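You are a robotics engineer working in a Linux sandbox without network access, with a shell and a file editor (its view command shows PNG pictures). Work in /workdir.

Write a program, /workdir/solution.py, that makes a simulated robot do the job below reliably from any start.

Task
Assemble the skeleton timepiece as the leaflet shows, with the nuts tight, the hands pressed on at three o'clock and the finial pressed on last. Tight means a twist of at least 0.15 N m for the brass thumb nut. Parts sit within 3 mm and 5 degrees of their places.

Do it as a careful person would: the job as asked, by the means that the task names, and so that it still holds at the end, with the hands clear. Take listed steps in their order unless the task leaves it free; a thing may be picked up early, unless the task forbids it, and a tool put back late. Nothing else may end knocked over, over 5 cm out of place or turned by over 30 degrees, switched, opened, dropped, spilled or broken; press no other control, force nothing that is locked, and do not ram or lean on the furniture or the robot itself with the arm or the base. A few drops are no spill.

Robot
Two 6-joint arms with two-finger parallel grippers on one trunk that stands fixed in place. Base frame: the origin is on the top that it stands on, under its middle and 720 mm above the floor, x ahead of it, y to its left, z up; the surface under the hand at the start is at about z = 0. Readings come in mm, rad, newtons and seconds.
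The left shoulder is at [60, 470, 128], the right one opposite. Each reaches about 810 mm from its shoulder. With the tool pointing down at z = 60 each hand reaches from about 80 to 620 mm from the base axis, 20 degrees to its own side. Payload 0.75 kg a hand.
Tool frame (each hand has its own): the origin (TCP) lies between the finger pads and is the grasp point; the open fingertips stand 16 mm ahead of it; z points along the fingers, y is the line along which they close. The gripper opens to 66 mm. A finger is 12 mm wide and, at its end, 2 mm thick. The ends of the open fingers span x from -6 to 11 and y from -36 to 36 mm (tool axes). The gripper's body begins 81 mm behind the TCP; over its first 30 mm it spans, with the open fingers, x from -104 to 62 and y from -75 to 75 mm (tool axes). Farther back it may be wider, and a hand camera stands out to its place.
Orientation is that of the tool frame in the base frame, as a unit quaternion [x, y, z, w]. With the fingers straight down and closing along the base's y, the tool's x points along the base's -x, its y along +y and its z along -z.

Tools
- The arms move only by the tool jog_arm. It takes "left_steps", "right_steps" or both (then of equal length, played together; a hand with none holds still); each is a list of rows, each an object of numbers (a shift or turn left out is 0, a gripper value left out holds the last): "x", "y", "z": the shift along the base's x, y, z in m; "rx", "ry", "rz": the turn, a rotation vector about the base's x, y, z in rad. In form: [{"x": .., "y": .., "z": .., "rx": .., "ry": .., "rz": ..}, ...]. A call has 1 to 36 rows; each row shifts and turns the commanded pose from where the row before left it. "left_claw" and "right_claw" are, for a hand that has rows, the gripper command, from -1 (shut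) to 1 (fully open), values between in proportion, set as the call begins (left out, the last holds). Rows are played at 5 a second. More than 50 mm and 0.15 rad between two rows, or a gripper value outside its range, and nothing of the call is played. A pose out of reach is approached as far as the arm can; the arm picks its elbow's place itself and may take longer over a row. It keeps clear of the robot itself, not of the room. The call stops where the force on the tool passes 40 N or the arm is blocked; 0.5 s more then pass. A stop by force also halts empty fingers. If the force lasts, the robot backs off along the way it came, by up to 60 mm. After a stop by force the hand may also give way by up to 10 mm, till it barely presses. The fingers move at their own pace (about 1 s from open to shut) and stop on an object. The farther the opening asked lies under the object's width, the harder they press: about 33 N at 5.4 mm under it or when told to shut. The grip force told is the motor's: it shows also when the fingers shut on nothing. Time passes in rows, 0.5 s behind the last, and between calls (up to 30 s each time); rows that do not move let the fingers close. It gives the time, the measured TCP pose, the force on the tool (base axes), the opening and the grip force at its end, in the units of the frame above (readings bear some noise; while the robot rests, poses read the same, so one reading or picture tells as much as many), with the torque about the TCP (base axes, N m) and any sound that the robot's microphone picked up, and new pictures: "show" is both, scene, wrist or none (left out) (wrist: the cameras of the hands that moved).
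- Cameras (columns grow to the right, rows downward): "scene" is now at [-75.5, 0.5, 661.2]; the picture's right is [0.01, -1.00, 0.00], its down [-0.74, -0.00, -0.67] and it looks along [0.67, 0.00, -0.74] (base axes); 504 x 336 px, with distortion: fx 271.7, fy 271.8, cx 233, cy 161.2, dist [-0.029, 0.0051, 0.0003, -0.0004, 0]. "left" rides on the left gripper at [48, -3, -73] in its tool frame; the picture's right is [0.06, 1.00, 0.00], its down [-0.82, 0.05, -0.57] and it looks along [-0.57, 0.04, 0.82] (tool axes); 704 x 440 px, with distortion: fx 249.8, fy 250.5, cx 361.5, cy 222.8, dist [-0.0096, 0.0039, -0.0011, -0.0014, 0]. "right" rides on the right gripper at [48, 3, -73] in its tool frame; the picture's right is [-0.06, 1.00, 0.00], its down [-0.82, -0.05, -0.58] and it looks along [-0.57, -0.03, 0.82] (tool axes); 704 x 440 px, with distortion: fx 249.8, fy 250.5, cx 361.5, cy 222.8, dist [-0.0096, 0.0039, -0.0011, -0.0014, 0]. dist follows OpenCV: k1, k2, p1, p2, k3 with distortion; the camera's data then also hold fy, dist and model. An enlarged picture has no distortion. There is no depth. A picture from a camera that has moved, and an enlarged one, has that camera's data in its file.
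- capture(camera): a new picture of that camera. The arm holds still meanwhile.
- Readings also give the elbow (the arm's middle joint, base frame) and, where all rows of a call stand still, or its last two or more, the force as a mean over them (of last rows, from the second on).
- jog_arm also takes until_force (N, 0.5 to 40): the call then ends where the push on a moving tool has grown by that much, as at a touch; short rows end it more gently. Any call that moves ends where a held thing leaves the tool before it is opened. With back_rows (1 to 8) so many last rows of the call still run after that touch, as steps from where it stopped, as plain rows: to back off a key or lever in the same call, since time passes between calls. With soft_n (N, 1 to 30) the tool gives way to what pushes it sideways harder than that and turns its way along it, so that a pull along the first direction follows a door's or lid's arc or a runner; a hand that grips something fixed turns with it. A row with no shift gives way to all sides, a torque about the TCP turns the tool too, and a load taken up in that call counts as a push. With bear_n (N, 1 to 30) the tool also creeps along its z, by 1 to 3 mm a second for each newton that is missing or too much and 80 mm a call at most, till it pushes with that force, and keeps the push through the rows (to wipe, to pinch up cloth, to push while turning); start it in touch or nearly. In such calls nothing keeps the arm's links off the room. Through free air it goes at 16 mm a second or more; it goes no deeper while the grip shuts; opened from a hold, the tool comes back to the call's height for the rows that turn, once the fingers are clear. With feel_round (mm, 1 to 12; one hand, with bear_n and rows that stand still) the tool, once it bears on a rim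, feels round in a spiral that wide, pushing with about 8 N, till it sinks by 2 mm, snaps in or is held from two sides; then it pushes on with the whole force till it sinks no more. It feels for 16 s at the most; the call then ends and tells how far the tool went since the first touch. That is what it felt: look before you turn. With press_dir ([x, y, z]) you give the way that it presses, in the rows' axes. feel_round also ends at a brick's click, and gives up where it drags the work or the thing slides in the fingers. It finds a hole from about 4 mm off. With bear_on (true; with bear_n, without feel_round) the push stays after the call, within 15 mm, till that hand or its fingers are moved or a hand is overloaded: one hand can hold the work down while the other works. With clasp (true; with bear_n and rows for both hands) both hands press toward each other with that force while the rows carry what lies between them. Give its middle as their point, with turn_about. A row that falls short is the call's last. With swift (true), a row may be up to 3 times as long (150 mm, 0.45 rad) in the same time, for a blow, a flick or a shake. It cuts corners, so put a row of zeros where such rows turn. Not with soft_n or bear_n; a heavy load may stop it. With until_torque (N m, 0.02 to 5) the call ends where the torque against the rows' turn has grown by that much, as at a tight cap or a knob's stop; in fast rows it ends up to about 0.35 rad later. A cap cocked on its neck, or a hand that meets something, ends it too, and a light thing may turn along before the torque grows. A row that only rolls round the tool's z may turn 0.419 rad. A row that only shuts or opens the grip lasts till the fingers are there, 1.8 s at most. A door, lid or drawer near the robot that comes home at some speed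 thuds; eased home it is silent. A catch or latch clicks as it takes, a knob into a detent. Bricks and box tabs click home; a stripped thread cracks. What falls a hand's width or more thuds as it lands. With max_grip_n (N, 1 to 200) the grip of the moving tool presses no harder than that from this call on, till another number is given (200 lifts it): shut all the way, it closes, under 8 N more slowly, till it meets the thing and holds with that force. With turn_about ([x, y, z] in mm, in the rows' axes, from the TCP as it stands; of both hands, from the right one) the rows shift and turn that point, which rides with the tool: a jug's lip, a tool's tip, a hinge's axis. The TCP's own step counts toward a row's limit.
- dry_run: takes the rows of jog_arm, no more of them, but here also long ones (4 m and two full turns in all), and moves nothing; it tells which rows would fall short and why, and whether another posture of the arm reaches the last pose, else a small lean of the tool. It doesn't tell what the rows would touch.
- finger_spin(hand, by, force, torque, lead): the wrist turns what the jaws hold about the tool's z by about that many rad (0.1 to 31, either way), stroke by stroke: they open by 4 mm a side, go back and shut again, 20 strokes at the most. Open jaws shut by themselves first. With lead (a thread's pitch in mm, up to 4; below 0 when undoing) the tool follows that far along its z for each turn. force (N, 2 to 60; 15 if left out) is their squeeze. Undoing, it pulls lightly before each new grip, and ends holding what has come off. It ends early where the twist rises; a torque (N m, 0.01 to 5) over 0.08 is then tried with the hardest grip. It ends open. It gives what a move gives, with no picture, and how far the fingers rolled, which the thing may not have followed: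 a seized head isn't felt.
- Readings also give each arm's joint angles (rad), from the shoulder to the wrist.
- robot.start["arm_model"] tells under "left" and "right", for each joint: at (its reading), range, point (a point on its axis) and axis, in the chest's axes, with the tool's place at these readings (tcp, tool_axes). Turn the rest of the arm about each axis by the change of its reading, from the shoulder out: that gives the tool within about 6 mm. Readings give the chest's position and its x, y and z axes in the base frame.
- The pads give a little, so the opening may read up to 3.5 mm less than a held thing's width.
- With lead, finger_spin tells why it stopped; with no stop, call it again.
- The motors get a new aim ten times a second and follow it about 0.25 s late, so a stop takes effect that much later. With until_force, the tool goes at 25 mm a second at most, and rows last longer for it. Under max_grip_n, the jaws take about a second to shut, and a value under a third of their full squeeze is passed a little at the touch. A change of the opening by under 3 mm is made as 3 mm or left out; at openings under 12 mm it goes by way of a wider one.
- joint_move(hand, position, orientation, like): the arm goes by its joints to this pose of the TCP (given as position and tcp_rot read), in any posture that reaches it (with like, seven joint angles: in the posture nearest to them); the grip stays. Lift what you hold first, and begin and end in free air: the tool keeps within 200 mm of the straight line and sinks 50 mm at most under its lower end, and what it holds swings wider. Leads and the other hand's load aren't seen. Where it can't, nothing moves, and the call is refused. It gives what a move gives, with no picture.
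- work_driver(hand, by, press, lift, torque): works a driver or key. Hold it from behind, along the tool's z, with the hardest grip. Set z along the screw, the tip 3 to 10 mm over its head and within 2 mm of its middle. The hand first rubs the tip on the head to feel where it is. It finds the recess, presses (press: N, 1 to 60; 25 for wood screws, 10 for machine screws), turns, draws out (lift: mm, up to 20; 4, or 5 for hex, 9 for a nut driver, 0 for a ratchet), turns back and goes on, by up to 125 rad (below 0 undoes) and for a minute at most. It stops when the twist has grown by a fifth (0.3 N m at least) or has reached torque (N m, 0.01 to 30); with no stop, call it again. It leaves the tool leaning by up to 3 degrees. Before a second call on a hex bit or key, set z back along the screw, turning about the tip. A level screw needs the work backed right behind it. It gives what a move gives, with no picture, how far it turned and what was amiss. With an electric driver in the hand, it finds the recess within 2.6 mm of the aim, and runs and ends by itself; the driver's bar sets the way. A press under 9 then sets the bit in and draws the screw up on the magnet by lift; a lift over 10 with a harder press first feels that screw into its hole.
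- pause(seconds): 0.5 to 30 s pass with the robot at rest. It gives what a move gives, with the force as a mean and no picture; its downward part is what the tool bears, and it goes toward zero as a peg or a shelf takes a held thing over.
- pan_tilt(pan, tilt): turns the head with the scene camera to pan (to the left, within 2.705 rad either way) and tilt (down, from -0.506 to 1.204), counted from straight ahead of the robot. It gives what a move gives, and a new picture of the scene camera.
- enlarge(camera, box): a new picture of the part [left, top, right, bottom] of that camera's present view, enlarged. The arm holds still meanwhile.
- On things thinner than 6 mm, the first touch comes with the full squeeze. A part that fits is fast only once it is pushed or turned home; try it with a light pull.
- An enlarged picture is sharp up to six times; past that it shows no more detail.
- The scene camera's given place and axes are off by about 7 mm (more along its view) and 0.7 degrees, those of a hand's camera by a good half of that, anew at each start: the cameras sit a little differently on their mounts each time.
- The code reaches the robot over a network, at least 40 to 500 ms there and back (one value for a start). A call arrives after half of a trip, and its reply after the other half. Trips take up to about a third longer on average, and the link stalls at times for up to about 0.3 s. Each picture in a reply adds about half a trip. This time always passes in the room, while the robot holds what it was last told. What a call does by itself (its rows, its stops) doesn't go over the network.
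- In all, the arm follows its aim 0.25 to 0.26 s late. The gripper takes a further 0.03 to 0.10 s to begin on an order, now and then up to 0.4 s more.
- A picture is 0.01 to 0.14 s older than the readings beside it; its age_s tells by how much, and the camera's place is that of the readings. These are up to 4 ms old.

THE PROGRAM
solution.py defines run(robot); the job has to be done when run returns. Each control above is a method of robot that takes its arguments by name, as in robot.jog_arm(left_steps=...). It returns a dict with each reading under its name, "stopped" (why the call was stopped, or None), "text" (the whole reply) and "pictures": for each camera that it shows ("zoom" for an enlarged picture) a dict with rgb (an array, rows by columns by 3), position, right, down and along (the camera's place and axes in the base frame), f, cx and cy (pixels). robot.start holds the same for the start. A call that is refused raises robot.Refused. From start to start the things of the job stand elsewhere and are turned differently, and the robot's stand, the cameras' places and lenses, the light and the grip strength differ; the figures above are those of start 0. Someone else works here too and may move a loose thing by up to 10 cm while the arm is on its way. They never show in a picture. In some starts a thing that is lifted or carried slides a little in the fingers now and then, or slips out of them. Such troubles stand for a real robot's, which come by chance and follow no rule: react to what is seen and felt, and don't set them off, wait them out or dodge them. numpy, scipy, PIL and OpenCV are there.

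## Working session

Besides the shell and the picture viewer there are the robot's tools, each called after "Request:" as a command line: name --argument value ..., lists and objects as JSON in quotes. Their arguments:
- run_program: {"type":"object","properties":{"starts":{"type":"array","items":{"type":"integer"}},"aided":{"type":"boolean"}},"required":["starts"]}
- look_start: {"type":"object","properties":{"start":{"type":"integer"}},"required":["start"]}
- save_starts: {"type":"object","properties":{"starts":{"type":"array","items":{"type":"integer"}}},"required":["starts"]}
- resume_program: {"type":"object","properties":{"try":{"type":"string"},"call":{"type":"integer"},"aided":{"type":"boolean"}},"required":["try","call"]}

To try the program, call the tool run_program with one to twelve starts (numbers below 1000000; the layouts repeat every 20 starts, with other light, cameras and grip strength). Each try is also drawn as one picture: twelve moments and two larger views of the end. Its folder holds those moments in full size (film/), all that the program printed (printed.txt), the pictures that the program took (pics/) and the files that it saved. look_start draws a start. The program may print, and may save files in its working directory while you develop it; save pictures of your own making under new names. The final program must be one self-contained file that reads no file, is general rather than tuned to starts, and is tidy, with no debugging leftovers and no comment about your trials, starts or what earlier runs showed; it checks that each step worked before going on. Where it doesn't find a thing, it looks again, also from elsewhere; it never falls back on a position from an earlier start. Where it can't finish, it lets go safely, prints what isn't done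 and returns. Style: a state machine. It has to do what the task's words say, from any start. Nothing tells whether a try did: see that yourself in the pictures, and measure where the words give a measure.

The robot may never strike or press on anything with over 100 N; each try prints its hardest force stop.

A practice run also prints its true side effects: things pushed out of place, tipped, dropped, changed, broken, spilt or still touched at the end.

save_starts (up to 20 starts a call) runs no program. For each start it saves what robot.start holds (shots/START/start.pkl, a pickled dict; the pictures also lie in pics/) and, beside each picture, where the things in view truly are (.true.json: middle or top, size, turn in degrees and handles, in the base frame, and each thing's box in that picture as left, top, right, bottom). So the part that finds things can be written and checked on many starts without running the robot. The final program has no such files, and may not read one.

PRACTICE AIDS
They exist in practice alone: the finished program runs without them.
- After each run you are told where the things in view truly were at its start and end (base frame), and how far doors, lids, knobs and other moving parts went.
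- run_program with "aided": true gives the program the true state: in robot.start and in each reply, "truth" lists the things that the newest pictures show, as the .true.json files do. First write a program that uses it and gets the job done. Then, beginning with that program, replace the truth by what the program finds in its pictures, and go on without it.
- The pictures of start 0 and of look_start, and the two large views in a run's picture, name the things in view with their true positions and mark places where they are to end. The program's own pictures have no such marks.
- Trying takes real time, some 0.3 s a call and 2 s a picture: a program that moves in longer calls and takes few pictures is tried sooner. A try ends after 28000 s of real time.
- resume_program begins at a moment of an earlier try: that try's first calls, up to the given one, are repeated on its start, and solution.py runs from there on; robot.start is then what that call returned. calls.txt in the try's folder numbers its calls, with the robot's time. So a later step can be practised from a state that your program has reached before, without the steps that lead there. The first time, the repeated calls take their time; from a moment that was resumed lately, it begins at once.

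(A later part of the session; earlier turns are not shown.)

```bash
cd /workdir; sed -n '/^#914 /,/^#953 /p' runs/040_start16/trace.txt | grep -v " plate \| held \|reach" | cut -c1-135 | tail -19; echo;  sed -n '/^#1143 /,/^#1186 /p' runs/040_start16/trace.txt | grep -v " plate \| held \|reach" | cut -c1-135 | tail -19; echo; sed -n '/^#941 /,/^#1003 /p' runs/040_start2/trace.txt | grep -v " plate \| held \|reach" | cut -c1-135 | tail -15
```

```text
#923 shut 22.40 23.00 [-1. -0.8 0.4] [-7.3 -8.8 0. ]
#924 stroke 5.65 True twist 0.10 [10.5 10.2 1.4] miss [-0.5 3.1 -0.2] 20.80 [([403.0, -103.0, 101.0], 110.0, 0)]
#927 find 0.89 [399.5 -101.6 94. ] [-0.3 -0. -0.6] 0.54
#928 shut 21.10 23.00 [-0.3 -1. 2.1] [4.2 7.4 0. ]
#929 stroke 5.03 True twist 0.11 [10.9 10.8 1.5] miss [-0.1 2. 0.2] 21.10 [([403.0, -103.0, 100.0], -161.0, 0)]
#932 find 0.93 [399.5 -101.4 93.4] [-0. 0.2 -0.6] 0.60
#933 shut 21.10 23.00 [-0.6 -0.5 -2.5] [4.4 6.6 0.9]
#934 stroke 4.41 True twist 0.10 [11.8 13.6 -0.3] miss [0. 2.3 2.1] 21.10 [([402.0, -103.0, 99.0], -71.0, 0)]
#937 find 0.93 [399.5 -101.6 92.6] [0.1 -0.2 -0.8] 0.51
#938 shut 21.10 23.00 [-0.3 -0.5 2.1] [6. 9.4 0.2]
#939 stroke 3.63 True twist 0.16 [10.3 11.9 0.2] miss [-0.1 3.2 0.1] 21.10 [([402.0, -103.0, 99.0], 20.0, 0)]
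#942 find 0.95 [399.5 -101.4 91.7] [-0.1 0.2 -0.9] 0.53
#943 shut 20.90 23.00 [-0.4 -0.3 -1.2] [10. 13.3 0.5]
#944 stroke 2.69 True twist 0.12 [9.9 12.8 0.2] miss [0.1 4.2 1.3] 20.90 [([402.0, -103.0, 98.0], 110.0, 0)]
#947 find 0.92 [399.4 -101.6 91.2] [-0.1 -0.2 -0.5] 0.57
#948 shut 21.10 23.00 [-4.7 -0.4 1. ] [3.5 7.9 -0.3]
#949 stroke 2.22 True twist 0.11 [11. 13.3 -0.7] miss [-0. 1.5 0.3] 21.10 [([402.0, -104.0, 97.0], -72.0, 0)]
#952 find 0.89 [399.5 -101.6 90.9] [0.2 0.1 -0.3] 0.54
#953 shut 28.90 23.00 [2.5 4. -0.1] [9.8 13.2 -5.2]

#1156 shut 21.10 23.00 [-2.1 -0.3 -0.7] [-5.1 -3.9 -0.9]
#1157 stroke 6.02 True twist 0.08 [-8.7 -11.9 1.5] miss [0.8 0.5 1.2] 21.10 [([470.0, -62.0, 100.0], 141.0, 0)]
#1160 find 0.92 [466.6 -60. 94.6] [-0. -0.3 -0.5] 0.60
#1161 shut 20.90 23.00 [-1. -0. -3.] [-5.9 -4.9 0.2]
#1162 stroke 5.55 True twist 0.10 [-8.1 -11.2 0. ] miss [-0.6 1.1 2.8] 20.90 [([470.0, -62.0, 100.0], 5.0, 0)]
#1165 find 0.91 [466.8 -59.8 94.2] [0.1 0.2 -0.3] 0.70
#1166 shut 20.80 23.00 [1.2 -0.2 0.8] [-16.5 -11.5 0.5]
#1167 stroke 5.25 True twist 0.08 [-9.5 -12.5 0.1] miss [-2.3 1.5 0.2] 20.80 [([470.0, -62.0, 99.0], -129.0, 0)]
#1170 find 0.94 [466.5 -59.9 93.7] [-0.2 -0.1 -0.6] 0.71
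#1171 shut 21.10 23.00 [0.5 -0.6 -0.7] [1. 1. 5.5]
#1172 stroke 4.68 True twist 0.11 [-9.5 -10.5 0.7] miss [-1.7 1.4 -0.8] 21.10 [([470.0, -62.0, 99.0], 96.0, 0)]
#1175 find 0.92 [466.7 -60.2 93.5] [0.1 -0.2 -0.2] 0.67
#1176 shut 21.10 23.00 [2. -0.9 2. ] [-7.9 -5.7 -0.5]
#1177 stroke 4.51 True twist 0.11 [-10.4 -11. 0.3] miss [-1.6 1.7 -1.6] 21.10 [([470.0, -62.0, 99.0], -39.0, 0)]
#1180 find 0.94 [466.8 -60.1 93.2] [0.2 0. -0.3] 0.59
#1181 shut 20.90 23.00 [-0.8 -0.5 1.9] [-15.9 -11.8 -0.2]
#1182 stroke 4.19 True twist 0.08 [-10.6 -10.7 0.7] miss [-3.5 2.3 -2.8] 20.90 [([470.0, -62.0, 98.0], -174.0, 0)]
#1185 find 0.94 [466.8 -59.8 93. ] [-0. 0.4 -0.2] 0.71
#1186 shut 0.00 23.00 [4.6 -6.5 -4.7] [7.6 6. 4.5]

#978 shut 21.10 23.00 [1.8 -0.9 0.2] [4.1 2.6 5.6]
#979 stroke 3.94 True twist 0.14 [-12.2 -15.7 -0.3] miss [-1.2 0. -1. ] 21.10 [([472.0, -59.0, 98.0], -86.0, 0)]
#982 find 0.88 [477.3 -51.6 92.5] [-0. -0.4 -0.4] 0.69
#983 shut 20.70 23.00 [-3.8 -1. -1.8] [-2.5 -1. 2.7]
#984 stroke 3.51 True twist 0.07 [-11.6 -13.8 -0.4] miss [-2.5 0.8 2.9] 21.10 [([473.0, -59.0, 98.0], 139.0, 0)]
#987 find 0.92 [477.4 -51.3 92.2] [0.1 0.3 -0.3] 0.69
#988 shut 20.70 23.00 [2.3 -1.6 0.4] [-11.4 -8.1 -1. ]
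#989 stroke 3.19 True twist 0.05 [-11.7 -12.7 -2.9] miss [-3.2 0.7 -0.6] 21.10 [([473.0, -59.0, 97.0], 5.0, 0)]
#992 find 0.91 [477.6 -51.3 91.9] [0.2 0. -0.3] 0.66
#993 shut 21.10 23.00 [-1.7 -0.7 0.2] [3.5 1.2 6.3]
#994 stroke 2.85 True twist 0.04 [-10.8 -13.2 -0.2] miss [-3. 0.6 -0.1] 21.10 [([473.0, -59.0, 97.0], -130.0, 0)]
#997 find 0.93 [477.8 -51.4 91.4] [0.1 -0.1 -0.4] 0.69
#998 shut 20.70 23.00 [-1.8 -1.3 1.6] [-10.2 -7.1 -0.5]
#999 stroke 2.43 True twist 0.03 [-11.9 -13.9 0. ] miss [-2.3 0.7 -0.6] 21.10 [([473.0, -59.0, 97.0], 94.0, 0)]
#1002 find 0.90 [477.8 -51.2 91. ] [0. 0.2 -0.4] 0.60
```

```bash
cd /workdir && wc -l src/* && cat src/l_fasten.py
```

```text
    99 src/a_geometry.py
   165 src/b_shapes.py
   197 src/c_picture.py
   154 src/d_parts.py
   250 src/e_search.py
   340 src/f_arm.py
    84 src/g_plate.py
   116 src/h_scene.py
   146 src/i_grasp.py
   162 src/j_scout.py
   350 src/k_handle.py
    88 src/l_fasten.py
   223 src/z_job.py
  2374 total
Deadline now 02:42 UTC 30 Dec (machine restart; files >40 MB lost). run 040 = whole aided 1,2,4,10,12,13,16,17
# ------------------------------------------------------- screwing, pressing

THREAD_PITCH, TIGHT = 1.0, 0.25


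def plan_strokes(arms, scene, part, seat):
    """The move with the longest strokes on a nut, and the spins of one stroke (clockwise)."""
    best = (-NEVER,)
    for arm, pitch in product(arms, rad([0, 10, 20, 30, 40])):
        hold = Hold(NUT, NUT.bands[0], pitch, 10)
        poses = seat @ SPINS @ hold.T
        able = (pose_costs(arm, scene, poses, hold.opening, 40, part) < 12) & (arm.leeway(poses) > 0.17)
        able &= np.abs(arm.joints(poses)[:, 5]) < 2.6
        for first in np.flatnonzero(able):
            spins = (first - np.arange(len(SPINS))) % len(SPINS)
            spins = spins[:able[spins].argmin()]
            best = max(best, (len(spins) - 9 * pitch, arm, hold, SPINS[spins]), key=lambda plan: plan[0])
    if best[0] < 0:
        raise Mishap("found no way to turn it")
    _, arm, hold, spins = best
    trace('strokes', arm.side, np.degrees(hold.pitch), len(spins))  #dev
    return Move(0, arm, part, hold, np.eye(4), spins[0] @ hold.T, seat), spins


class Screwing(Handling):
    """Runs a nut that stands on its stud down, stroke by stroke, and tightens it."""

    def __init__(self, scout, part, step):
        seat = scout.scene.plate.T @ step.seat
        part.T = raised(seat, np.clip(part.T[2, 3] - seat[2, 3], 0, 7))
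        move, self.spins = plan_strokes(scout.arms, scout.scene, part, seat)
        super().__init__(scout, move)
        self.on_post = True
        self.track(step)

    def twist(self):
        """The torque in the wrist's last joint, with its friction (N m, clockwise)."""
        return -self.arm.torque @ self.arm.tool()[:3, 2]

    def stroke(self, height, brisk):
        """Joint angles along a stroke, with the nut's foot at this height."""
        poses = pose([*self.part.T[:2, 3], height], self.goal[:3, :3]) @ self.spins @ self.hold.T
        path = self.arm.joints(poses)
        return list(path[(len(path) - 1) % 2::2] if brisk and self.hold.pitch == 0 else path)

    def wring(self, idle):
        """Twists with a firm grip, a little at a time; tells whether the nut withstands enough."""
        arm = self.arm
        arm.set_fingers(0, max_grip_n=26)
        start, twists = arm.tool(), [0]
        while np.linalg.norm(rotvec(arm.tool(arm.due) @ inv(start))) < 0.35:
            twists.append((self.twist() - idle) / np.cos(self.hold.pitch))
            trace('  wring', twists[-1], 'turned', np.degrees(rotvec(arm.tool() @ inv(start))), arm.force, arm.opening, _tr('brass thumb nut', self.goal[:3, 3]))  #dev
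            if np.mean(twists[-2:]) > TIGHT:
                return True
            T = moved(arm.tool(arm.due), np.r_[-EZ * (0.03 if twists[-1] < TIGHT - 0.08 else 0.015), 0, 0, 0], self.part.middle)
            if arm.leeway(T) < 0.02:
                break
            arm.follow([arm.joints(T)] * 2, touching=True)
        return False

    def tighten(self):
        arm, seat, idle = self.arm, self.goal[2, 3], 0.1
        lead = THREAD_PITCH * (len(self.spins) - 1) / len(SPINS)
        self.reach_for()
        for _ in range(int(13 / lead)):
            if not self.find_part(3):
                raise Mishap("the nut is not seen on its stud")
            height = self.part.T[2, 3]
            brisk = height - lead > seat + 1.3
            self.shut(8)
            if brisk:
                arm.follow(self.stroke(height - 2, True), touching=True, swift=True)
            else:
                arm.follow(self.stroke(height - 2, False), touching=True, until_torque=0.13)
            trace('stroke', height - seat, brisk, 'twist', self.twist(), arm.force, 'miss', apply(arm.tool(), PAD) - apply(arm.tool(arm.due), PAD), arm.opening, _tr('brass thumb nut', self.goal[:3, 3]))  #dev
            if not brisk and (arm.stopped or self.twist() > idle + 0.1) and self.wring(idle):
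                self.tight = True
                return
            arm.set_fingers(self.hold.opening)
            self.holding = False
            back = self.stroke(max(height - lead, seat), True)[::-1]
            back = back[np.abs(np.array(back)[:, 5] - arm.q[5]).argmin():]
            arm.follow(back, swift=True)
            idle += 0.3 * (np.clip(-self.twist(), 0.05, 0.2) - idle)
        raise Mishap("it did not get tight")
```

```bash
cd /workdir && cat src/f_arm.py src/d_parts.py
```

```text
# -------------------------------------------------------------------- arms

class Mishap(Exception):
    """A step went wrong in a way that can be tried again."""


JOINTS = [0, 1, 3, 4, 5, 6]
JERKS = np.array([1.5, 3, 5, 1, 1, 1.5]) / 1000
STIFFNESS = np.array([43, 265, 227, 10.4, 37, 10.4])
OPEN = 66
TIP = np.array([2.5, 0, 16])


def tool_axes(bearing, lean):
    """The fingers point down, leaning out along a bearing; the camera is on the side behind that bearing."""
    return rot(EZ * bearing) @ rot(EY * (np.pi - lean))


def finger_section(back, opening, side):
    """The four corners of a finger, so far back from its tip (tool frame)."""
    near, far = 7.4 + 0.2 * back + 0.9 * max(back - 52, 0), -2.4 - 0.35 * back
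    inner, outer = opening / 2 + 0.1 * back, opening / 2 + 1.6 + 0.46 * back
    return np.array([[x, side * y, TIP[2] - back] for x in (near, far) for y in (inner, outer)])


def finger_edges(opening):
    lines = []
    for side in (-1, 1):
        tip, back = finger_section(0, opening, side), finger_section(30, opening, side)
        for A, B, n in (tip[1], back[1], 16), (tip[2], back[2], 14), (tip[0], tip[2], 10):
            lines.append((A + 0.06 * (B - A), A + 0.94 * (B - A), n))
    return [Lines(lines)]


class Arm:
    """One arm: its kinematics, its joints' friction, its gripper and its camera.

    Joint angles are those that the motors read; poses are true ones, as far as `errors`
    (six joint offsets, a small turn of the camera and a small shift of the hand) is known.
    """

    def __init__(self, robot, side):
        self.robot, self.side = robot, side
        start, model = robot.start, robot.start["arm_model"][side]
        points = np.array(model["point"])[JOINTS]
        upper = points[2] - points[1]
        self.shoulder = points[1] + start["chest position"]
        self.links = np.linalg.norm([upper, points[4] - points[2], model["tcp"] - points[4]], axis=1)
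        self.sign = np.sign(model["axis"][0][2])
        self.knee = np.arctan2(cross(model["axis"][1], EZ) @ upper, upper[2]) - model["at"][1]
        self.range = np.array(model["range"])[JOINTS]
        self.range[2, 0], self.range[3], self.range[4, 0] = self.knee + 0.25, (-1.9, 1.9), 0.2
        self.errors, self.snapped = np.zeros(12), False
        self.note(start)
        self.lose_aim()
        self.friction = np.array([6, 13, 9, 2, 2.5, 4.5]) / 1000
        self.told_mount = inv(self.forward(self.q)) @ self.told_camera(start["pictures"][side])
        self.mount = self.told_mount
        self.wide = Picture(start["pictures"][side], self.camera())
        self.mat = np.array([85.0, 120.0, 150.0])

    # Kinematics

    def forward(self, q):
        waist = rot(EZ * self.sign * q[0])
        upper, fore = waist @ rot(EY * (q[1] + self.knee)), waist @ rot(EY * (q[1] + q[2]))
        hand = fore @ rot(EZ * self.sign * q[3]) @ rot(EY * q[4]) @ rot(EZ * self.sign * q[5])
        return pose(self.shoulder + np.c_[upper[:, 2], fore[:, 2], hand[:, 2]] @ self.links, hand)

    def inverse(self, T):
        """Joint angles for a pose or an array of poses; out of reach, the arm is stretched."""
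        R, (a, b, c) = T[..., :3, :3], self.links
        x, y, z = np.moveaxis(T[..., :3, 3] - c * R[..., 2] - self.shoulder, -1, 0)
        waist = np.arctan2(y, x)
        bend = np.arccos(np.clip((x * x + y * y + z * z - a * a - b * b) / (2 * a * b), -1, 1))
        upper = np.arctan2(np.hypot(x, y), z) - np.arctan2(b * np.sin(bend), a + b * np.cos(bend))
        M = Rotation.from_euler("ZY", np.stack([waist, upper + bend], -1)).inv().as_matrix() @ R
        return np.stack([self.sign * waist, upper - self.knee, bend + self.knee,
                         self.sign * np.arctan2(M[..., 1, 2], M[..., 0, 2]), np.arccos(np.clip(M[..., 2, 2], -1, 1)),
                         self.sign * np.arctan2(M[..., 2, 1], -M[..., 2, 0])], -1)

    def joints(self, T):
        return self.inverse(T @ pose(-self.errors[9:])) - self.errors[:6]

    def leeway(self, T):
        """How far the joints are from their limits at a pose (negative: out of reach)."""
        q = self.joints(T)
        return np.minimum(q - self.range[:, 0], self.range[:, 1] - q).min(-1)

    def reachable(self, T):
        """The pose itself or, if that is out of reach, the nearest one with the hand leaning about its fingertips."""
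        if self.leeway(T) > 0:
            return T
        tip = apply(T, TIP)
        across = unit(cross(EZ, tip - self.shoulder))
        poses = np.array([moved(T, np.r_[across * lean, 0, 0, 0], tip) for lean in sorted(np.arange(-0.7, 0.7, 0.02), key=abs)])
        able = self.leeway(poses) > 0
        if not able.any():
            raise Mishap("the way is out of reach")
        return poses[able.argmax()]

    def tool(self, q=None):
        return self.forward((self.q if q is None else q) + self.errors[:6]) @ pose(self.errors[9:])

    def camera(self, errors=None):
        errors = self.errors if errors is None else errors
        return self.forward(self.q + errors[:6]) @ moved(self.mount, errors[6:], TIP)

    def bearing(self, point):
        return heading(point - self.shoulder)

    # Moving

    def ask(self, control, **arguments):
        try:
            reply = getattr(self.robot, control)(**arguments)
        except self.robot.Refused as refusal:
            raise Mishap(f"{control} was refused: {refusal}") from refusal
        self.snapped |= "snap" in (reply.get("heard") or "")
        return reply

    def note(self, reply):
        side = self.side
        self.q = self.inverse(pose(reply[side + "_position"], Rotation.from_quat(reply[side + "_tcp_rot"]).as_matrix()))
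        self.opening = reply[side + "_grip_width"]
        self.force, self.torque = np.array(reply[side + "_wrist_force"]), np.array(reply[side + "_torque"])
        self.stopped, self.text = reply["stopped"], reply["text"]

    def command(self, aims, opening=None, **options):
        """Sends the motors' aim through these joint angles."""
        rows, before = [], self.forward(self.aim)
        for aim in aims:
            after = self.forward(aim)
            step = np.r_[(after[:3, 3] - before[:3, 3]) / 1000, rotvec(after[:3, :3] @ before[:3, :3].T)]
            n = int(max(np.linalg.norm(step[:3]) / 0.049, np.linalg.norm(step[3:]) / 0.149) / (3 if options.get("swift") else 1)) + 1
            rows += [dict(zip(("x", "y", "z", "rx", "ry", "rz"), map(float, step / n)))] * n
            before = after
        if opening is not None:
            options[self.side + "_claw"] = float(np.clip(2 * opening / OPEN - 1, -1, 1))
        self.aim = aims[-1]
        for first in range(0, len(rows), 36):
            self.note(self.ask("jog_arm", **{self.side + "_steps": rows[first:first + 36]}, **options))
            if self.stopped:
                self.lose_aim()
                if "until_torque" in options:
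                    return
                raise Mishap(self.stopped)

    def lose_aim(self):
        """After the robot has moved its aim by itself, takes it to be where the arm is."""
        self.aim, self.due, self.sure, self.way = self.q.copy(), self.q.copy(), False, np.zeros(6)

    def fix_aim(self):
        """In free air, sets the motors' aim to a known pose."""
        T = self.forward(self.aim)
        self.note(self.ask("joint_move", hand=self.side, position=T[:3, 3].tolist(), like=np.insert(self.aim, 2, 0).tolist(),
                           orientation=Rotation.from_matrix(T[:3, :3]).as_quat().tolist()))
        self.due, self.sure, self.way = self.q.copy(), True, np.zeros(6)

    def play(self, q):
        """How far each joint trails its aim; the shoulder's friction grows with its load."""
        wrist = self.forward(q) @ pose(-self.links[2] * EZ)
        return self.friction * [1, 0.42 + np.hypot(*(wrist[:3, 3] - self.shoulder)[:2]) / 900, 1, 1, 1, 1]

    def follow(self, path, opening=None, touching=False, **options):
        """Moves the joints through a path. A joint that turns back is first led across its friction.

        A joint that stays still is relieved of its strain, so that it doesn't creep.
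        The path begins where the joints are or, when `touching` something, where they would be without it.
        """
        aims, aim, q = [], self.aim, self.due if touching else self.q
        moving = np.abs(path - q).max(0) > 1e-9
        for goal in path:
            step = goal - q
            step[(np.abs(step) < 0.0007) & (step * self.way <= 0)] = 0
            way = moving * np.where(step == 0, self.way, np.sign(step))
            aim, q, self.way = aim + step + (way - self.way) * self.play(goal), q + step, way
            aims.append(aim)
        self.due = q
        self.command(aims, opening, **options)

    def line(self, start, end, pace=45):
        """Joint angles along a straight move, `pace` mm or less to a row."""
        shift, twist = end[:3, 3] - start[:3, 3], rotvec(end[:3, :3] @ start[:3, :3].T)
        n = int(max(np.linalg.norm(shift) / pace, np.linalg.norm(twist) / 0.13)) + 1
        poses = [pose(start[:3, 3] + s * shift, rot(s * twist) @ start[:3, :3]) for s in np.arange(1, n + 1) / n]
        return [self.joints(self.reachable(T)) for T in poses]

    def arc(self, start, end):
        """Joint angles along an even move of all joints."""
        coarse = np.array([self.forward(q) for q in np.linspace(start, end, 9)])
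        length = np.linalg.norm(np.diff(coarse[:, :3, 3], axis=0), axis=1).max() * 8
        twist = max(np.linalg.norm(rotvec(B[:3, :3] @ A[:3, :3].T)) for A, B in zip(coarse, coarse[1:])) * 8
        return list(np.linspace(start, end, int(max(length / 46, twist / 0.14)) + 2)[1:])

    def travel(self, T, opening=None):
        """Swings the arm to a pose, never lower on the way than a straight line would be."""
        if not self.sure:
            self.fix_aim()
        path = self.arc(self.q, self.joints(self.reachable(T)))
        poses = np.array([self.tool(q) for q in path])
        poses[:, 2, 3] = np.maximum(poses[:, 2, 3], np.linspace(self.tool()[2, 3], T[2, 3], len(path) + 1)[1:])
        self.follow([high if leeway > 0 else q for q, high, leeway in zip(path, self.joints(poses), self.leeway(poses))], opening)

    def glide(self, T, pace=45, opening=None):
        self.follow(self.line(self.tool(), T, pace), opening)

    def steer(self, T, points, slack=1.0, gain=1.0):
        """A short move that brings some points of the tool to where pose T has them, in height within the slack.

        The big joints move in jerks, so they are left still where the others can make up for them.
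        """
        def error(q):
            tool = self.tool(q)
            miss = (apply(tool, points) - apply(T, points)) / [0.2, 0.2, slack]
            return np.r_[miss.ravel(), rotvec(tool @ inv(T)) / [0.005, 0.005, 0.012]]

        goal = self.joints(T)
        J = np.stack([error(goal + 1e-4 * e) / 1e-4 for e in np.eye(6)], 1)
        risk, plans = ((J * JERKS) ** 2).sum(0), []
        for still in product((False, True), repeat=6):
            still, miss = np.array(still), self.q - goal
            miss[~still] = np.linalg.lstsq(J[:, ~still], -J[:, still] @ miss[still], rcond=None)[0]
            plans.append((((J @ miss) ** 2).sum() + risk[~still].sum(), goal + miss))
        self.inch(self.q, self.q + gain * (min(plans, key=lambda plan: plan[0])[1] - self.q))

    def sink(self, depth, point, touching=False):
        """Lowers a point of the tool by the shoulder alone, which keeps it closely in line."""
        start, shoulder = self.due if touching else self.q, np.eye(6)[1]
        rate = (apply(self.tool(start), point) - apply(self.tool(start + 1e-4 * shoulder), point))[2] / 1e-4
        self.inch(start, start + shoulder * depth / rate, touching)

    def inch(self, start, end, touching=False):
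        rows = int(np.linalg.norm((self.tool(start) - self.tool(end))[:3, 3]) / 5) + 2
        self.follow(list(np.linspace(start, end, rows)[1:]) + [end], touching=touching)

    def stir(self, size=1.0, harder=0.005):
        """Circles the fingertips in a widening spiral, pressing down a little harder."""
        s = np.linspace(0, 1, 19)[1:]
        radius, phase = size * (0.35 + 0.65 * s), 6 * np.pi * s
        shifts = np.c_[0 * s, harder * s, 0 * s, 0.022 * radius * np.sin(phase), 0.014 * radius * np.cos(phase), 0 * s]
        rest = shifts[-1] * np.eye(6)[1]
        self.due = self.due + rest
        self.command(list(self.aim + shifts) + [self.aim + rest])

    def wiggle(self, radius):
        """Works the whole hand round a small level circle."""
        shifts = np.vstack([ring(radius, 0, 8), ring(radius, 0, 8)[:2], np.zeros((2, 3))])
        self.follow([self.joints(pose(shift) @ self.tool(self.due)) for shift in shifts], touching=True)

    def push(self, force, point):
        """Strains the joints so that a point of the tool presses straight down harder by so many newtons.

        It eases off at the end, so that nothing gives way between two calls, when no sound is told.
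        """
        rates = np.array([apply(self.tool(self.q + 1e-4 * e) - self.tool(), point)[2] for e in np.eye(6)]) / 1e-4
        strain = -rates / 1000 / STIFFNESS
        self.due = self.due + force * strain
        self.command([self.aim + (force + extra) * strain for extra in (0, 3, 3, 3, 3, 3, 0)])

    def load(self):
        """How hard the tool bears down. The elbow's friction shows as a force that is mostly level, and is taken out."""
        return self.force[2] - 0.3 * self.force[:2] @ unit((self.tool()[:3, 3] - self.shoulder)[:2])

    def relax(self):
        """Takes the strain out of the joints, so that the hand stays put when it lets go."""
        self.follow([self.q, self.q], touching=True)

    def set_fingers(self, opening, **options):
        self.command([self.aim], opening, **options)

    def gauge_friction(self):
        """Rocks all joints to and fro, and takes their friction from how far they trail."""
        here, lags = self.aim, []
        for way in (1, -1, 1, -1):
            self.command([here - way * 0.035] * 2 + [here - way * 0.02, here - way * 0.01, here, here])
            lags.append(way * (here - self.q))
        found = np.clip(np.mean(lags, axis=0) * self.friction / self.play(here), 0.001, 0.025)
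        self.friction = self.friction + [0.75, 0.75, 0.35, 0.5, 0.3, 0.6] * (found - self.friction)
        self.way = -np.ones(6)
        trace('friction', self.friction * 1000)  #dev

    # Seeing

    @staticmethod
    def told_camera(data):
        return pose(data["position"], square_up(np.c_[data["right"], data["down"], data["along"]]))

    def picture(self, X=None, masked=True):
        """A new picture: the whole view, or an enlargement that takes in the points X."""
        if X is None:
            data = self.ask("capture", camera=self.side)["pictures"][self.side]
        else:
            data = self.ask("enlarge", camera=self.side, box=self.box(X))["pictures"]["zoom"]
        self.q = self.inverse(self.told_camera(data) @ inv(self.told_mount))
        picture = Picture(data, self.camera())
        if masked:
            self.mask_fingers(picture)
        if X is None:
            mat = mat_colour(picture)
            self.mat = self.mat if mat is None else mat
        return picture

    def box(self, X):
        self.wide.camera, size = self.camera(), self.wide.size
        uv = np.clip(self.wide.project(X), 0, size)
        span = np.ceil(size * np.clip((np.ptp(uv, axis=0) / size).max(), 1 / 6, 1)).astype(int)
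        corner = np.clip((uv.min(0) + uv.max(0) - span) / 2, 0, size - span).astype(int)
        return [int(v) for v in np.r_[corner, corner + span]]

    def mask_fingers(self, picture):
        for side in (-1, 1):
            for backs in (-0.6, 50), (50, 72):
                sections = np.vstack([finger_section(back, self.opening - 0.8, side) for back in backs])
                sections += [[0.7, 0, 0], [0.7, 1.2 * side, 0], [-0.7, 0, 0], [-0.7, 1.2 * side, 0]] * 2
                picture.block(apply(self.tool(), sections))

    def find_mount(self):
        """Finds where the camera truly sits, from the fingertips' outline at two openings."""
        views = []
        for opening in (24, OPEN):
            self.set_fingers(opening)
            span = TIP + [[x, y, 0] for x in (-28, 22) for y in (-self.opening / 2 - 22, self.opening / 2 + 22)]
            views.append((self.picture(apply(self.tool(), span), masked=False), self.opening))
        tool, prior = self.tool(), stiffness(0.001, 8)
        toward = unit(apply(tool, TIP) - self.camera()[:3, 3])
        guesses = [pose(toward * depth) @ tool for depth in np.arange(-12, 12.1, 1.5)]
        fits = [seek_edges(picture, finger_edges(opening), guesses, TIP, prior, 12) for picture, opening in views]
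        if min(fit.support for fit in fits) < 0.5:
            raise Mishap("the fingertips were not made out")
        weights = [fit.information[3:, 3:] for fit in fits]
        tip = np.linalg.solve(sum(weights), sum(w @ fit.pivot for w, fit in zip(weights, fits)))
        self.mount = pose(TIP - apply(inv(tool), tip)) @ self.mount

    def viewpoint(self, point, distance, bearing, lean, slant):
        """The tool's pose from which the camera sees a point at a slant to the fingers."""
        R = tool_axes(bearing, lean)
        return pose(point - R @ (self.mount[:3, 3] + distance * rot(-slant * EY) @ EZ), R)


# ------------------------------------------------------------------- parts
# A part's frame has its origin in the middle of its foot and z up its bore.

class Kind:
    """A kind of part: its shape, and the bands (radius, from z, to z) where fingers may hold it.

    It is `keyed` if it matters which way it points. `plainness` tells how readily its edges
    are met in pictures, `vividness` how well its colours usually stand out.
    """

    def __init__(self, name, solids, bands=(), keyed=False, reversible=False, plainness=1.0, vividness=0.55):
        self.name, self.solids, self.bands = name, solids, bands
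        self.keyed, self.reversible, self.plainness, self.vividness = keyed, reversible, plainness, vividness
        self.corners = np.vstack([solid.corners() for solid in solids])
        self.height = self.corners[:, 2].max()
        self.centre = EZ * (self.height + self.corners[:, 2].min()) / 2
        self.radius = np.linalg.norm(self.corners - self.centre, axis=1).max()
        self.lumps = [solid.corners() for solid in solids] if self.radius > 100 else [self.corners]
        self.painted = [(solid, solid.corners()) for solid in solids if solid.colour is not None]

    def distance(self, X):
        return np.minimum.reduce([solid.distance(X) for solid in self.solids])

    def resting_tilts(self):
        """The tilts at which the part lies still on a level."""
        tilts = rad(np.arange(-1, 181))
        height = -(np.c_[np.sin(tilts), 0 * tilts, np.cos(tilts)] @ (self.corners - self.centre).T).min(1)
        return [tilt for tilt, a, b, c in zip(tilts[1:], height, height[1:], height[2:]) if b < min(a, c) - 0.02]


class Thing:
    """A part, or the plate, with its best known pose."""

    def __init__(self, kind, T):
        self.kind, self.T, self.mounted, self.relays = kind, T, False, 0

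    @property
    def middle(self):
        return apply(self.T, self.kind.centre)


def arbor(z):
    """The steel tube of a wheel, split where its disc sits."""
    return [Round(STEEL, 0, z, 5.75, bore=2.5, edges="bwi"), Round(STEEL, z, 44, 5.75, bore=2.5, edges="twi")]


def wheel(name, colour, top, tips, roots, inner, plainness=1.0):
    disc = [Round(None, top - 2, top, tips, bore=inner, edges="tb"),
            Round(None, top - 2, top, roots, bore=inner, edges="t"),
            Round(colour, top - 2, top, (tips + roots) / 2 - 0.3, bore=inner, edges="i"),
            Round(STEEL, top - 9, top - 3, 7.5, edges="")]
    return Kind(name, arbor(top - 2) + disc, [(5.75, top, 44)], plainness=plainness)


def pointer(name, half_width, shoulder, length):
    blade = [(5.5, -half_width), (shoulder, -half_width), (length, 0), (shoulder, half_width), (5.5, half_width)]
    return Kind(name, [Slab(DARK, 0, 1.5, blade, 1), Round(DARK, 0, 10, 6.2, bore=2.5)], [(6.2, 0, 10)], keyed=True, plainness=0.9)


def anchor_arms():
    pieces = [(5, -2.2), (16.4, 10.9), (15.4, 14.9), (3.3, -0.1)], [(16.4, 10.9), (19.6, 18.4), (15.4, 19.4), (15.4, 14.9)]
    pieces += tuple([(-x, y) for x, y in piece[::-1]] for piece in pieces)
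    return [Slab(DARK, 27.9, 31.7, piece) for piece in pieces]


def disc_mark(z, r, at=(0, 0)):
    return Round(DARK, z - 0.1, z + 0.01, r, edges="t", at=at)


BARREL = Kind("mainspring barrel", [Round(BRASS, 0, 12, 25, bore=2.5, edges="bwi"), Round(BRASS, 12, 14, 28.8, edges=""),
                                    Round(None, 12, 14, 29.8, edges="tb"), Round(None, 12, 14.01, 27.8, edges="t"),
                                    arbor(14)[1]], [(5.75, 14, 44)], plainness=1.1, vividness=0.75)
CENTRE = wheel("center wheel", BRASS, 19, 26.8, 24.8, 22)
THIRD = wheel("third wheel", BRASS, 23, 22.8, 20.8, 18)
FOURTH = wheel("fourth wheel", BRASS, 27, 19.8, 17.8, 15)
ESCAPE = wheel("escape wheel", STEEL, 31, 14.2, 12.2, 10, 0.87)
ANCHOR = Kind("pallet anchor", arbor(28) + anchor_arms(), [(5.75, 32, 44)], keyed=True, vividness=0.33)
STEM = Kind("bell stem", [Round(DARK, 0, 50, 8, bore=3.5)], [(8, 0, 50)], reversible=True, vividness=0.38)
PILLAR = Kind("brass pillar", [Round(BRASS, 0, 4, 9, bore=3.5), Round(BRASS, 4, 41, 7, edges="w"),
                               Round(BRASS, 41, 45, 9, bore=3.5)], [(7, 5, 40)], reversible=True, plainness=0.9)
BELL = Kind("steel bell", [Round(None, 0, 8, 26, edges="bw"), Round(STEEL, 8, 14, 24, 22, edges=""),
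                           Round(STEEL, 14, 19.9, 22, 10, edges=""), disc_mark(20, 3.7)], [(26, 0, 8)],
            plainness=1.15, vividness=0.8)
BRIDGE = Kind("bridge bar", [Slab(BRASS, 0, 8, rectangle(10, 124), 3)]
              + [Hole(DARK, 0, 8, r, at=(0, y)) for r, y in ((3.4, 112), (3.1, 32), (3.4, -112))], [(10, 0, 8)], keyed=True)
NUT = Kind("brass thumb nut", [Round(BRASS, 0, 4, 7, bore=3.35, edges="bwi"), Round(None, 3.9, 4, 7, edges="t"),
                               Round(BRASS, 4, 13, 11, bore=3.35, edges=""), Round(BRASS, 12.9, 13, 11, bore=3.35, edges="i"),
                               Round(None, 4, 13, 11.5, bore=3.35, edges="tbw"),
                               Round(None, 4, 13, 11, bore=3.35, edges="t")], [(11.5, 4, 13)], plainness=1.2, vividness=0.6)
DIAL = Kind("clock face", [Round(None, 0, 4, 6, edges=""), Round(BRASS, 4, 13, 28),
                           Round(STEEL, 13, 13.4, 27.05, edges="t"), disc_mark(13.4, 2.96)], [(28, 4, 13)], keyed=True, vividness=0.7)
HOUR = pointer("hour hand", 2.5, 11.9, 16.9)
MINUTE = pointer("minute hand", 1.5, 18.2, 26.2)
FINIAL = Kind("finial", [Round(BRASS, 0, 8.5, 6.55, bore=2.5, edges="bwi"), Round(BRASS, 8.5, 11, 6.55, 6.02, edges="tw"),
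                         Round(BRASS, 11, 12.4, 6.02, 3.5, edges="w"), Round(BRASS, 12.4, 13, 3.5, 1, edges="")], [(6.5, 0, 9)],
              plainness=0.88)

# The plate's frame has its origin in the middle of the brass sheet, on top. Its pins stand in a row along y.
ROW = -22
BELL_STUD = (38, -50)
STUDS = [(ROW, 118), (ROW, -106), BELL_STUD]
TALL_PIN = (ROW, 38)
STUD_TOP, PIN_TOP, TALL_PIN_TOP = 62.7, 40, 90
MAT, TABLE, PLATE_LEVEL = 10, 0, 36


def pin(at, top):
    return [Round(STEEL, 0, top - 2, 2, edges="bw", at=at), Round(STEEL, top - 2, top, 2, 0.9, edges="tw", at=at)]


def stud(at):
    return [Round(STEEL, 0, 52, 3, edges="bw", at=at), Round(STEEL, 52, STUD_TOP - 0.6, 3, edges="w", at=at),
            Round(STEEL, STUD_TOP - 0.6, STUD_TOP, 3, 2.4, edges="t", at=at)]


PLATE_BODY = [Slab(BRASS, -22, -5, rectangle(72.2, 134.4), 8), Slab(BRASS, -1.4, 0, rectangle(65.05, 127.55), 4)]
PLATE_POSTS = sum([pin((ROW, y), PIN_TOP) for y in (75, 4, -26, -53, -80)] + [stud(at) for at in STUDS],
                  pin(TALL_PIN, TALL_PIN_TOP))
PLATE = Kind("plate", PLATE_BODY + PLATE_POSTS, keyed=True)
KINDS = [BARREL, CENTRE, THIRD, FOURTH, ESCAPE, ANCHOR, STEM, PILLAR, BELL, NUT, DIAL, HOUR, MINUTE, FINIAL]


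class Step:
    """One step of the leaflet: which part goes on which post, how high it sits, and which way it points."""

    def __init__(self, kind, post, top, height, yaw=0, fixing="SEAT", mouth=0, bore=(0, 0)):
        self.kind, self.fixing = kind, fixing
        self.tip = np.array([*post, top], float)
        self.mouth = np.array([*bore, mouth], float)
        self.seat = pose([*post, height], rot(EZ * rad(yaw))) @ pose([-bore[0], -bore[1], 0])
        self.travel = top - height - mouth
        self.bite = 1.9 if kind in (NUT, FINIAL) else 3.5


LEAFLET = [
    Step(BARREL, (ROW, 75), PIN_TOP, 0),
    Step(CENTRE, TALL_PIN, TALL_PIN_TOP, 0),
    Step(THIRD, (ROW, 4), PIN_TOP, 0),
    Step(FOURTH, (ROW, -26), PIN_TOP, 0),
    Step(ESCAPE, (ROW, -53), PIN_TOP, 0),
    Step(ANCHOR, (ROW, -80), PIN_TOP, 0),
    Step(STEM, BELL_STUD, STUD_TOP, 0),
    *[Step(PILLAR, post, STUD_TOP, 0) for post in STUDS[:2]],
    Step(BELL, BELL_STUD, STUD_TOP, 33, mouth=17),
    Step(BRIDGE, TALL_PIN, TALL_PIN_TOP, 45, bore=(0, 32)),
    *[Step(NUT, post, STUD_TOP, 53, fixing="SCREW") for post in STUDS],
    Step(DIAL, TALL_PIN, TALL_PIN_TOP, 49, mouth=4),
    Step(HOUR, TALL_PIN, TALL_PIN_TOP, 63, yaw=-90, fixing="PRESS"),
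    Step(MINUTE, TALL_PIN, TALL_PIN_TOP, 73, fixing="PRESS"),
    Step(FINIAL, TALL_PIN, TALL_PIN_TOP, 83, fixing="PRESS"),
]
BRIDGE_END = Step(BRIDGE, STUDS[1], STUD_TOP, 45, bore=(0, -112))
```

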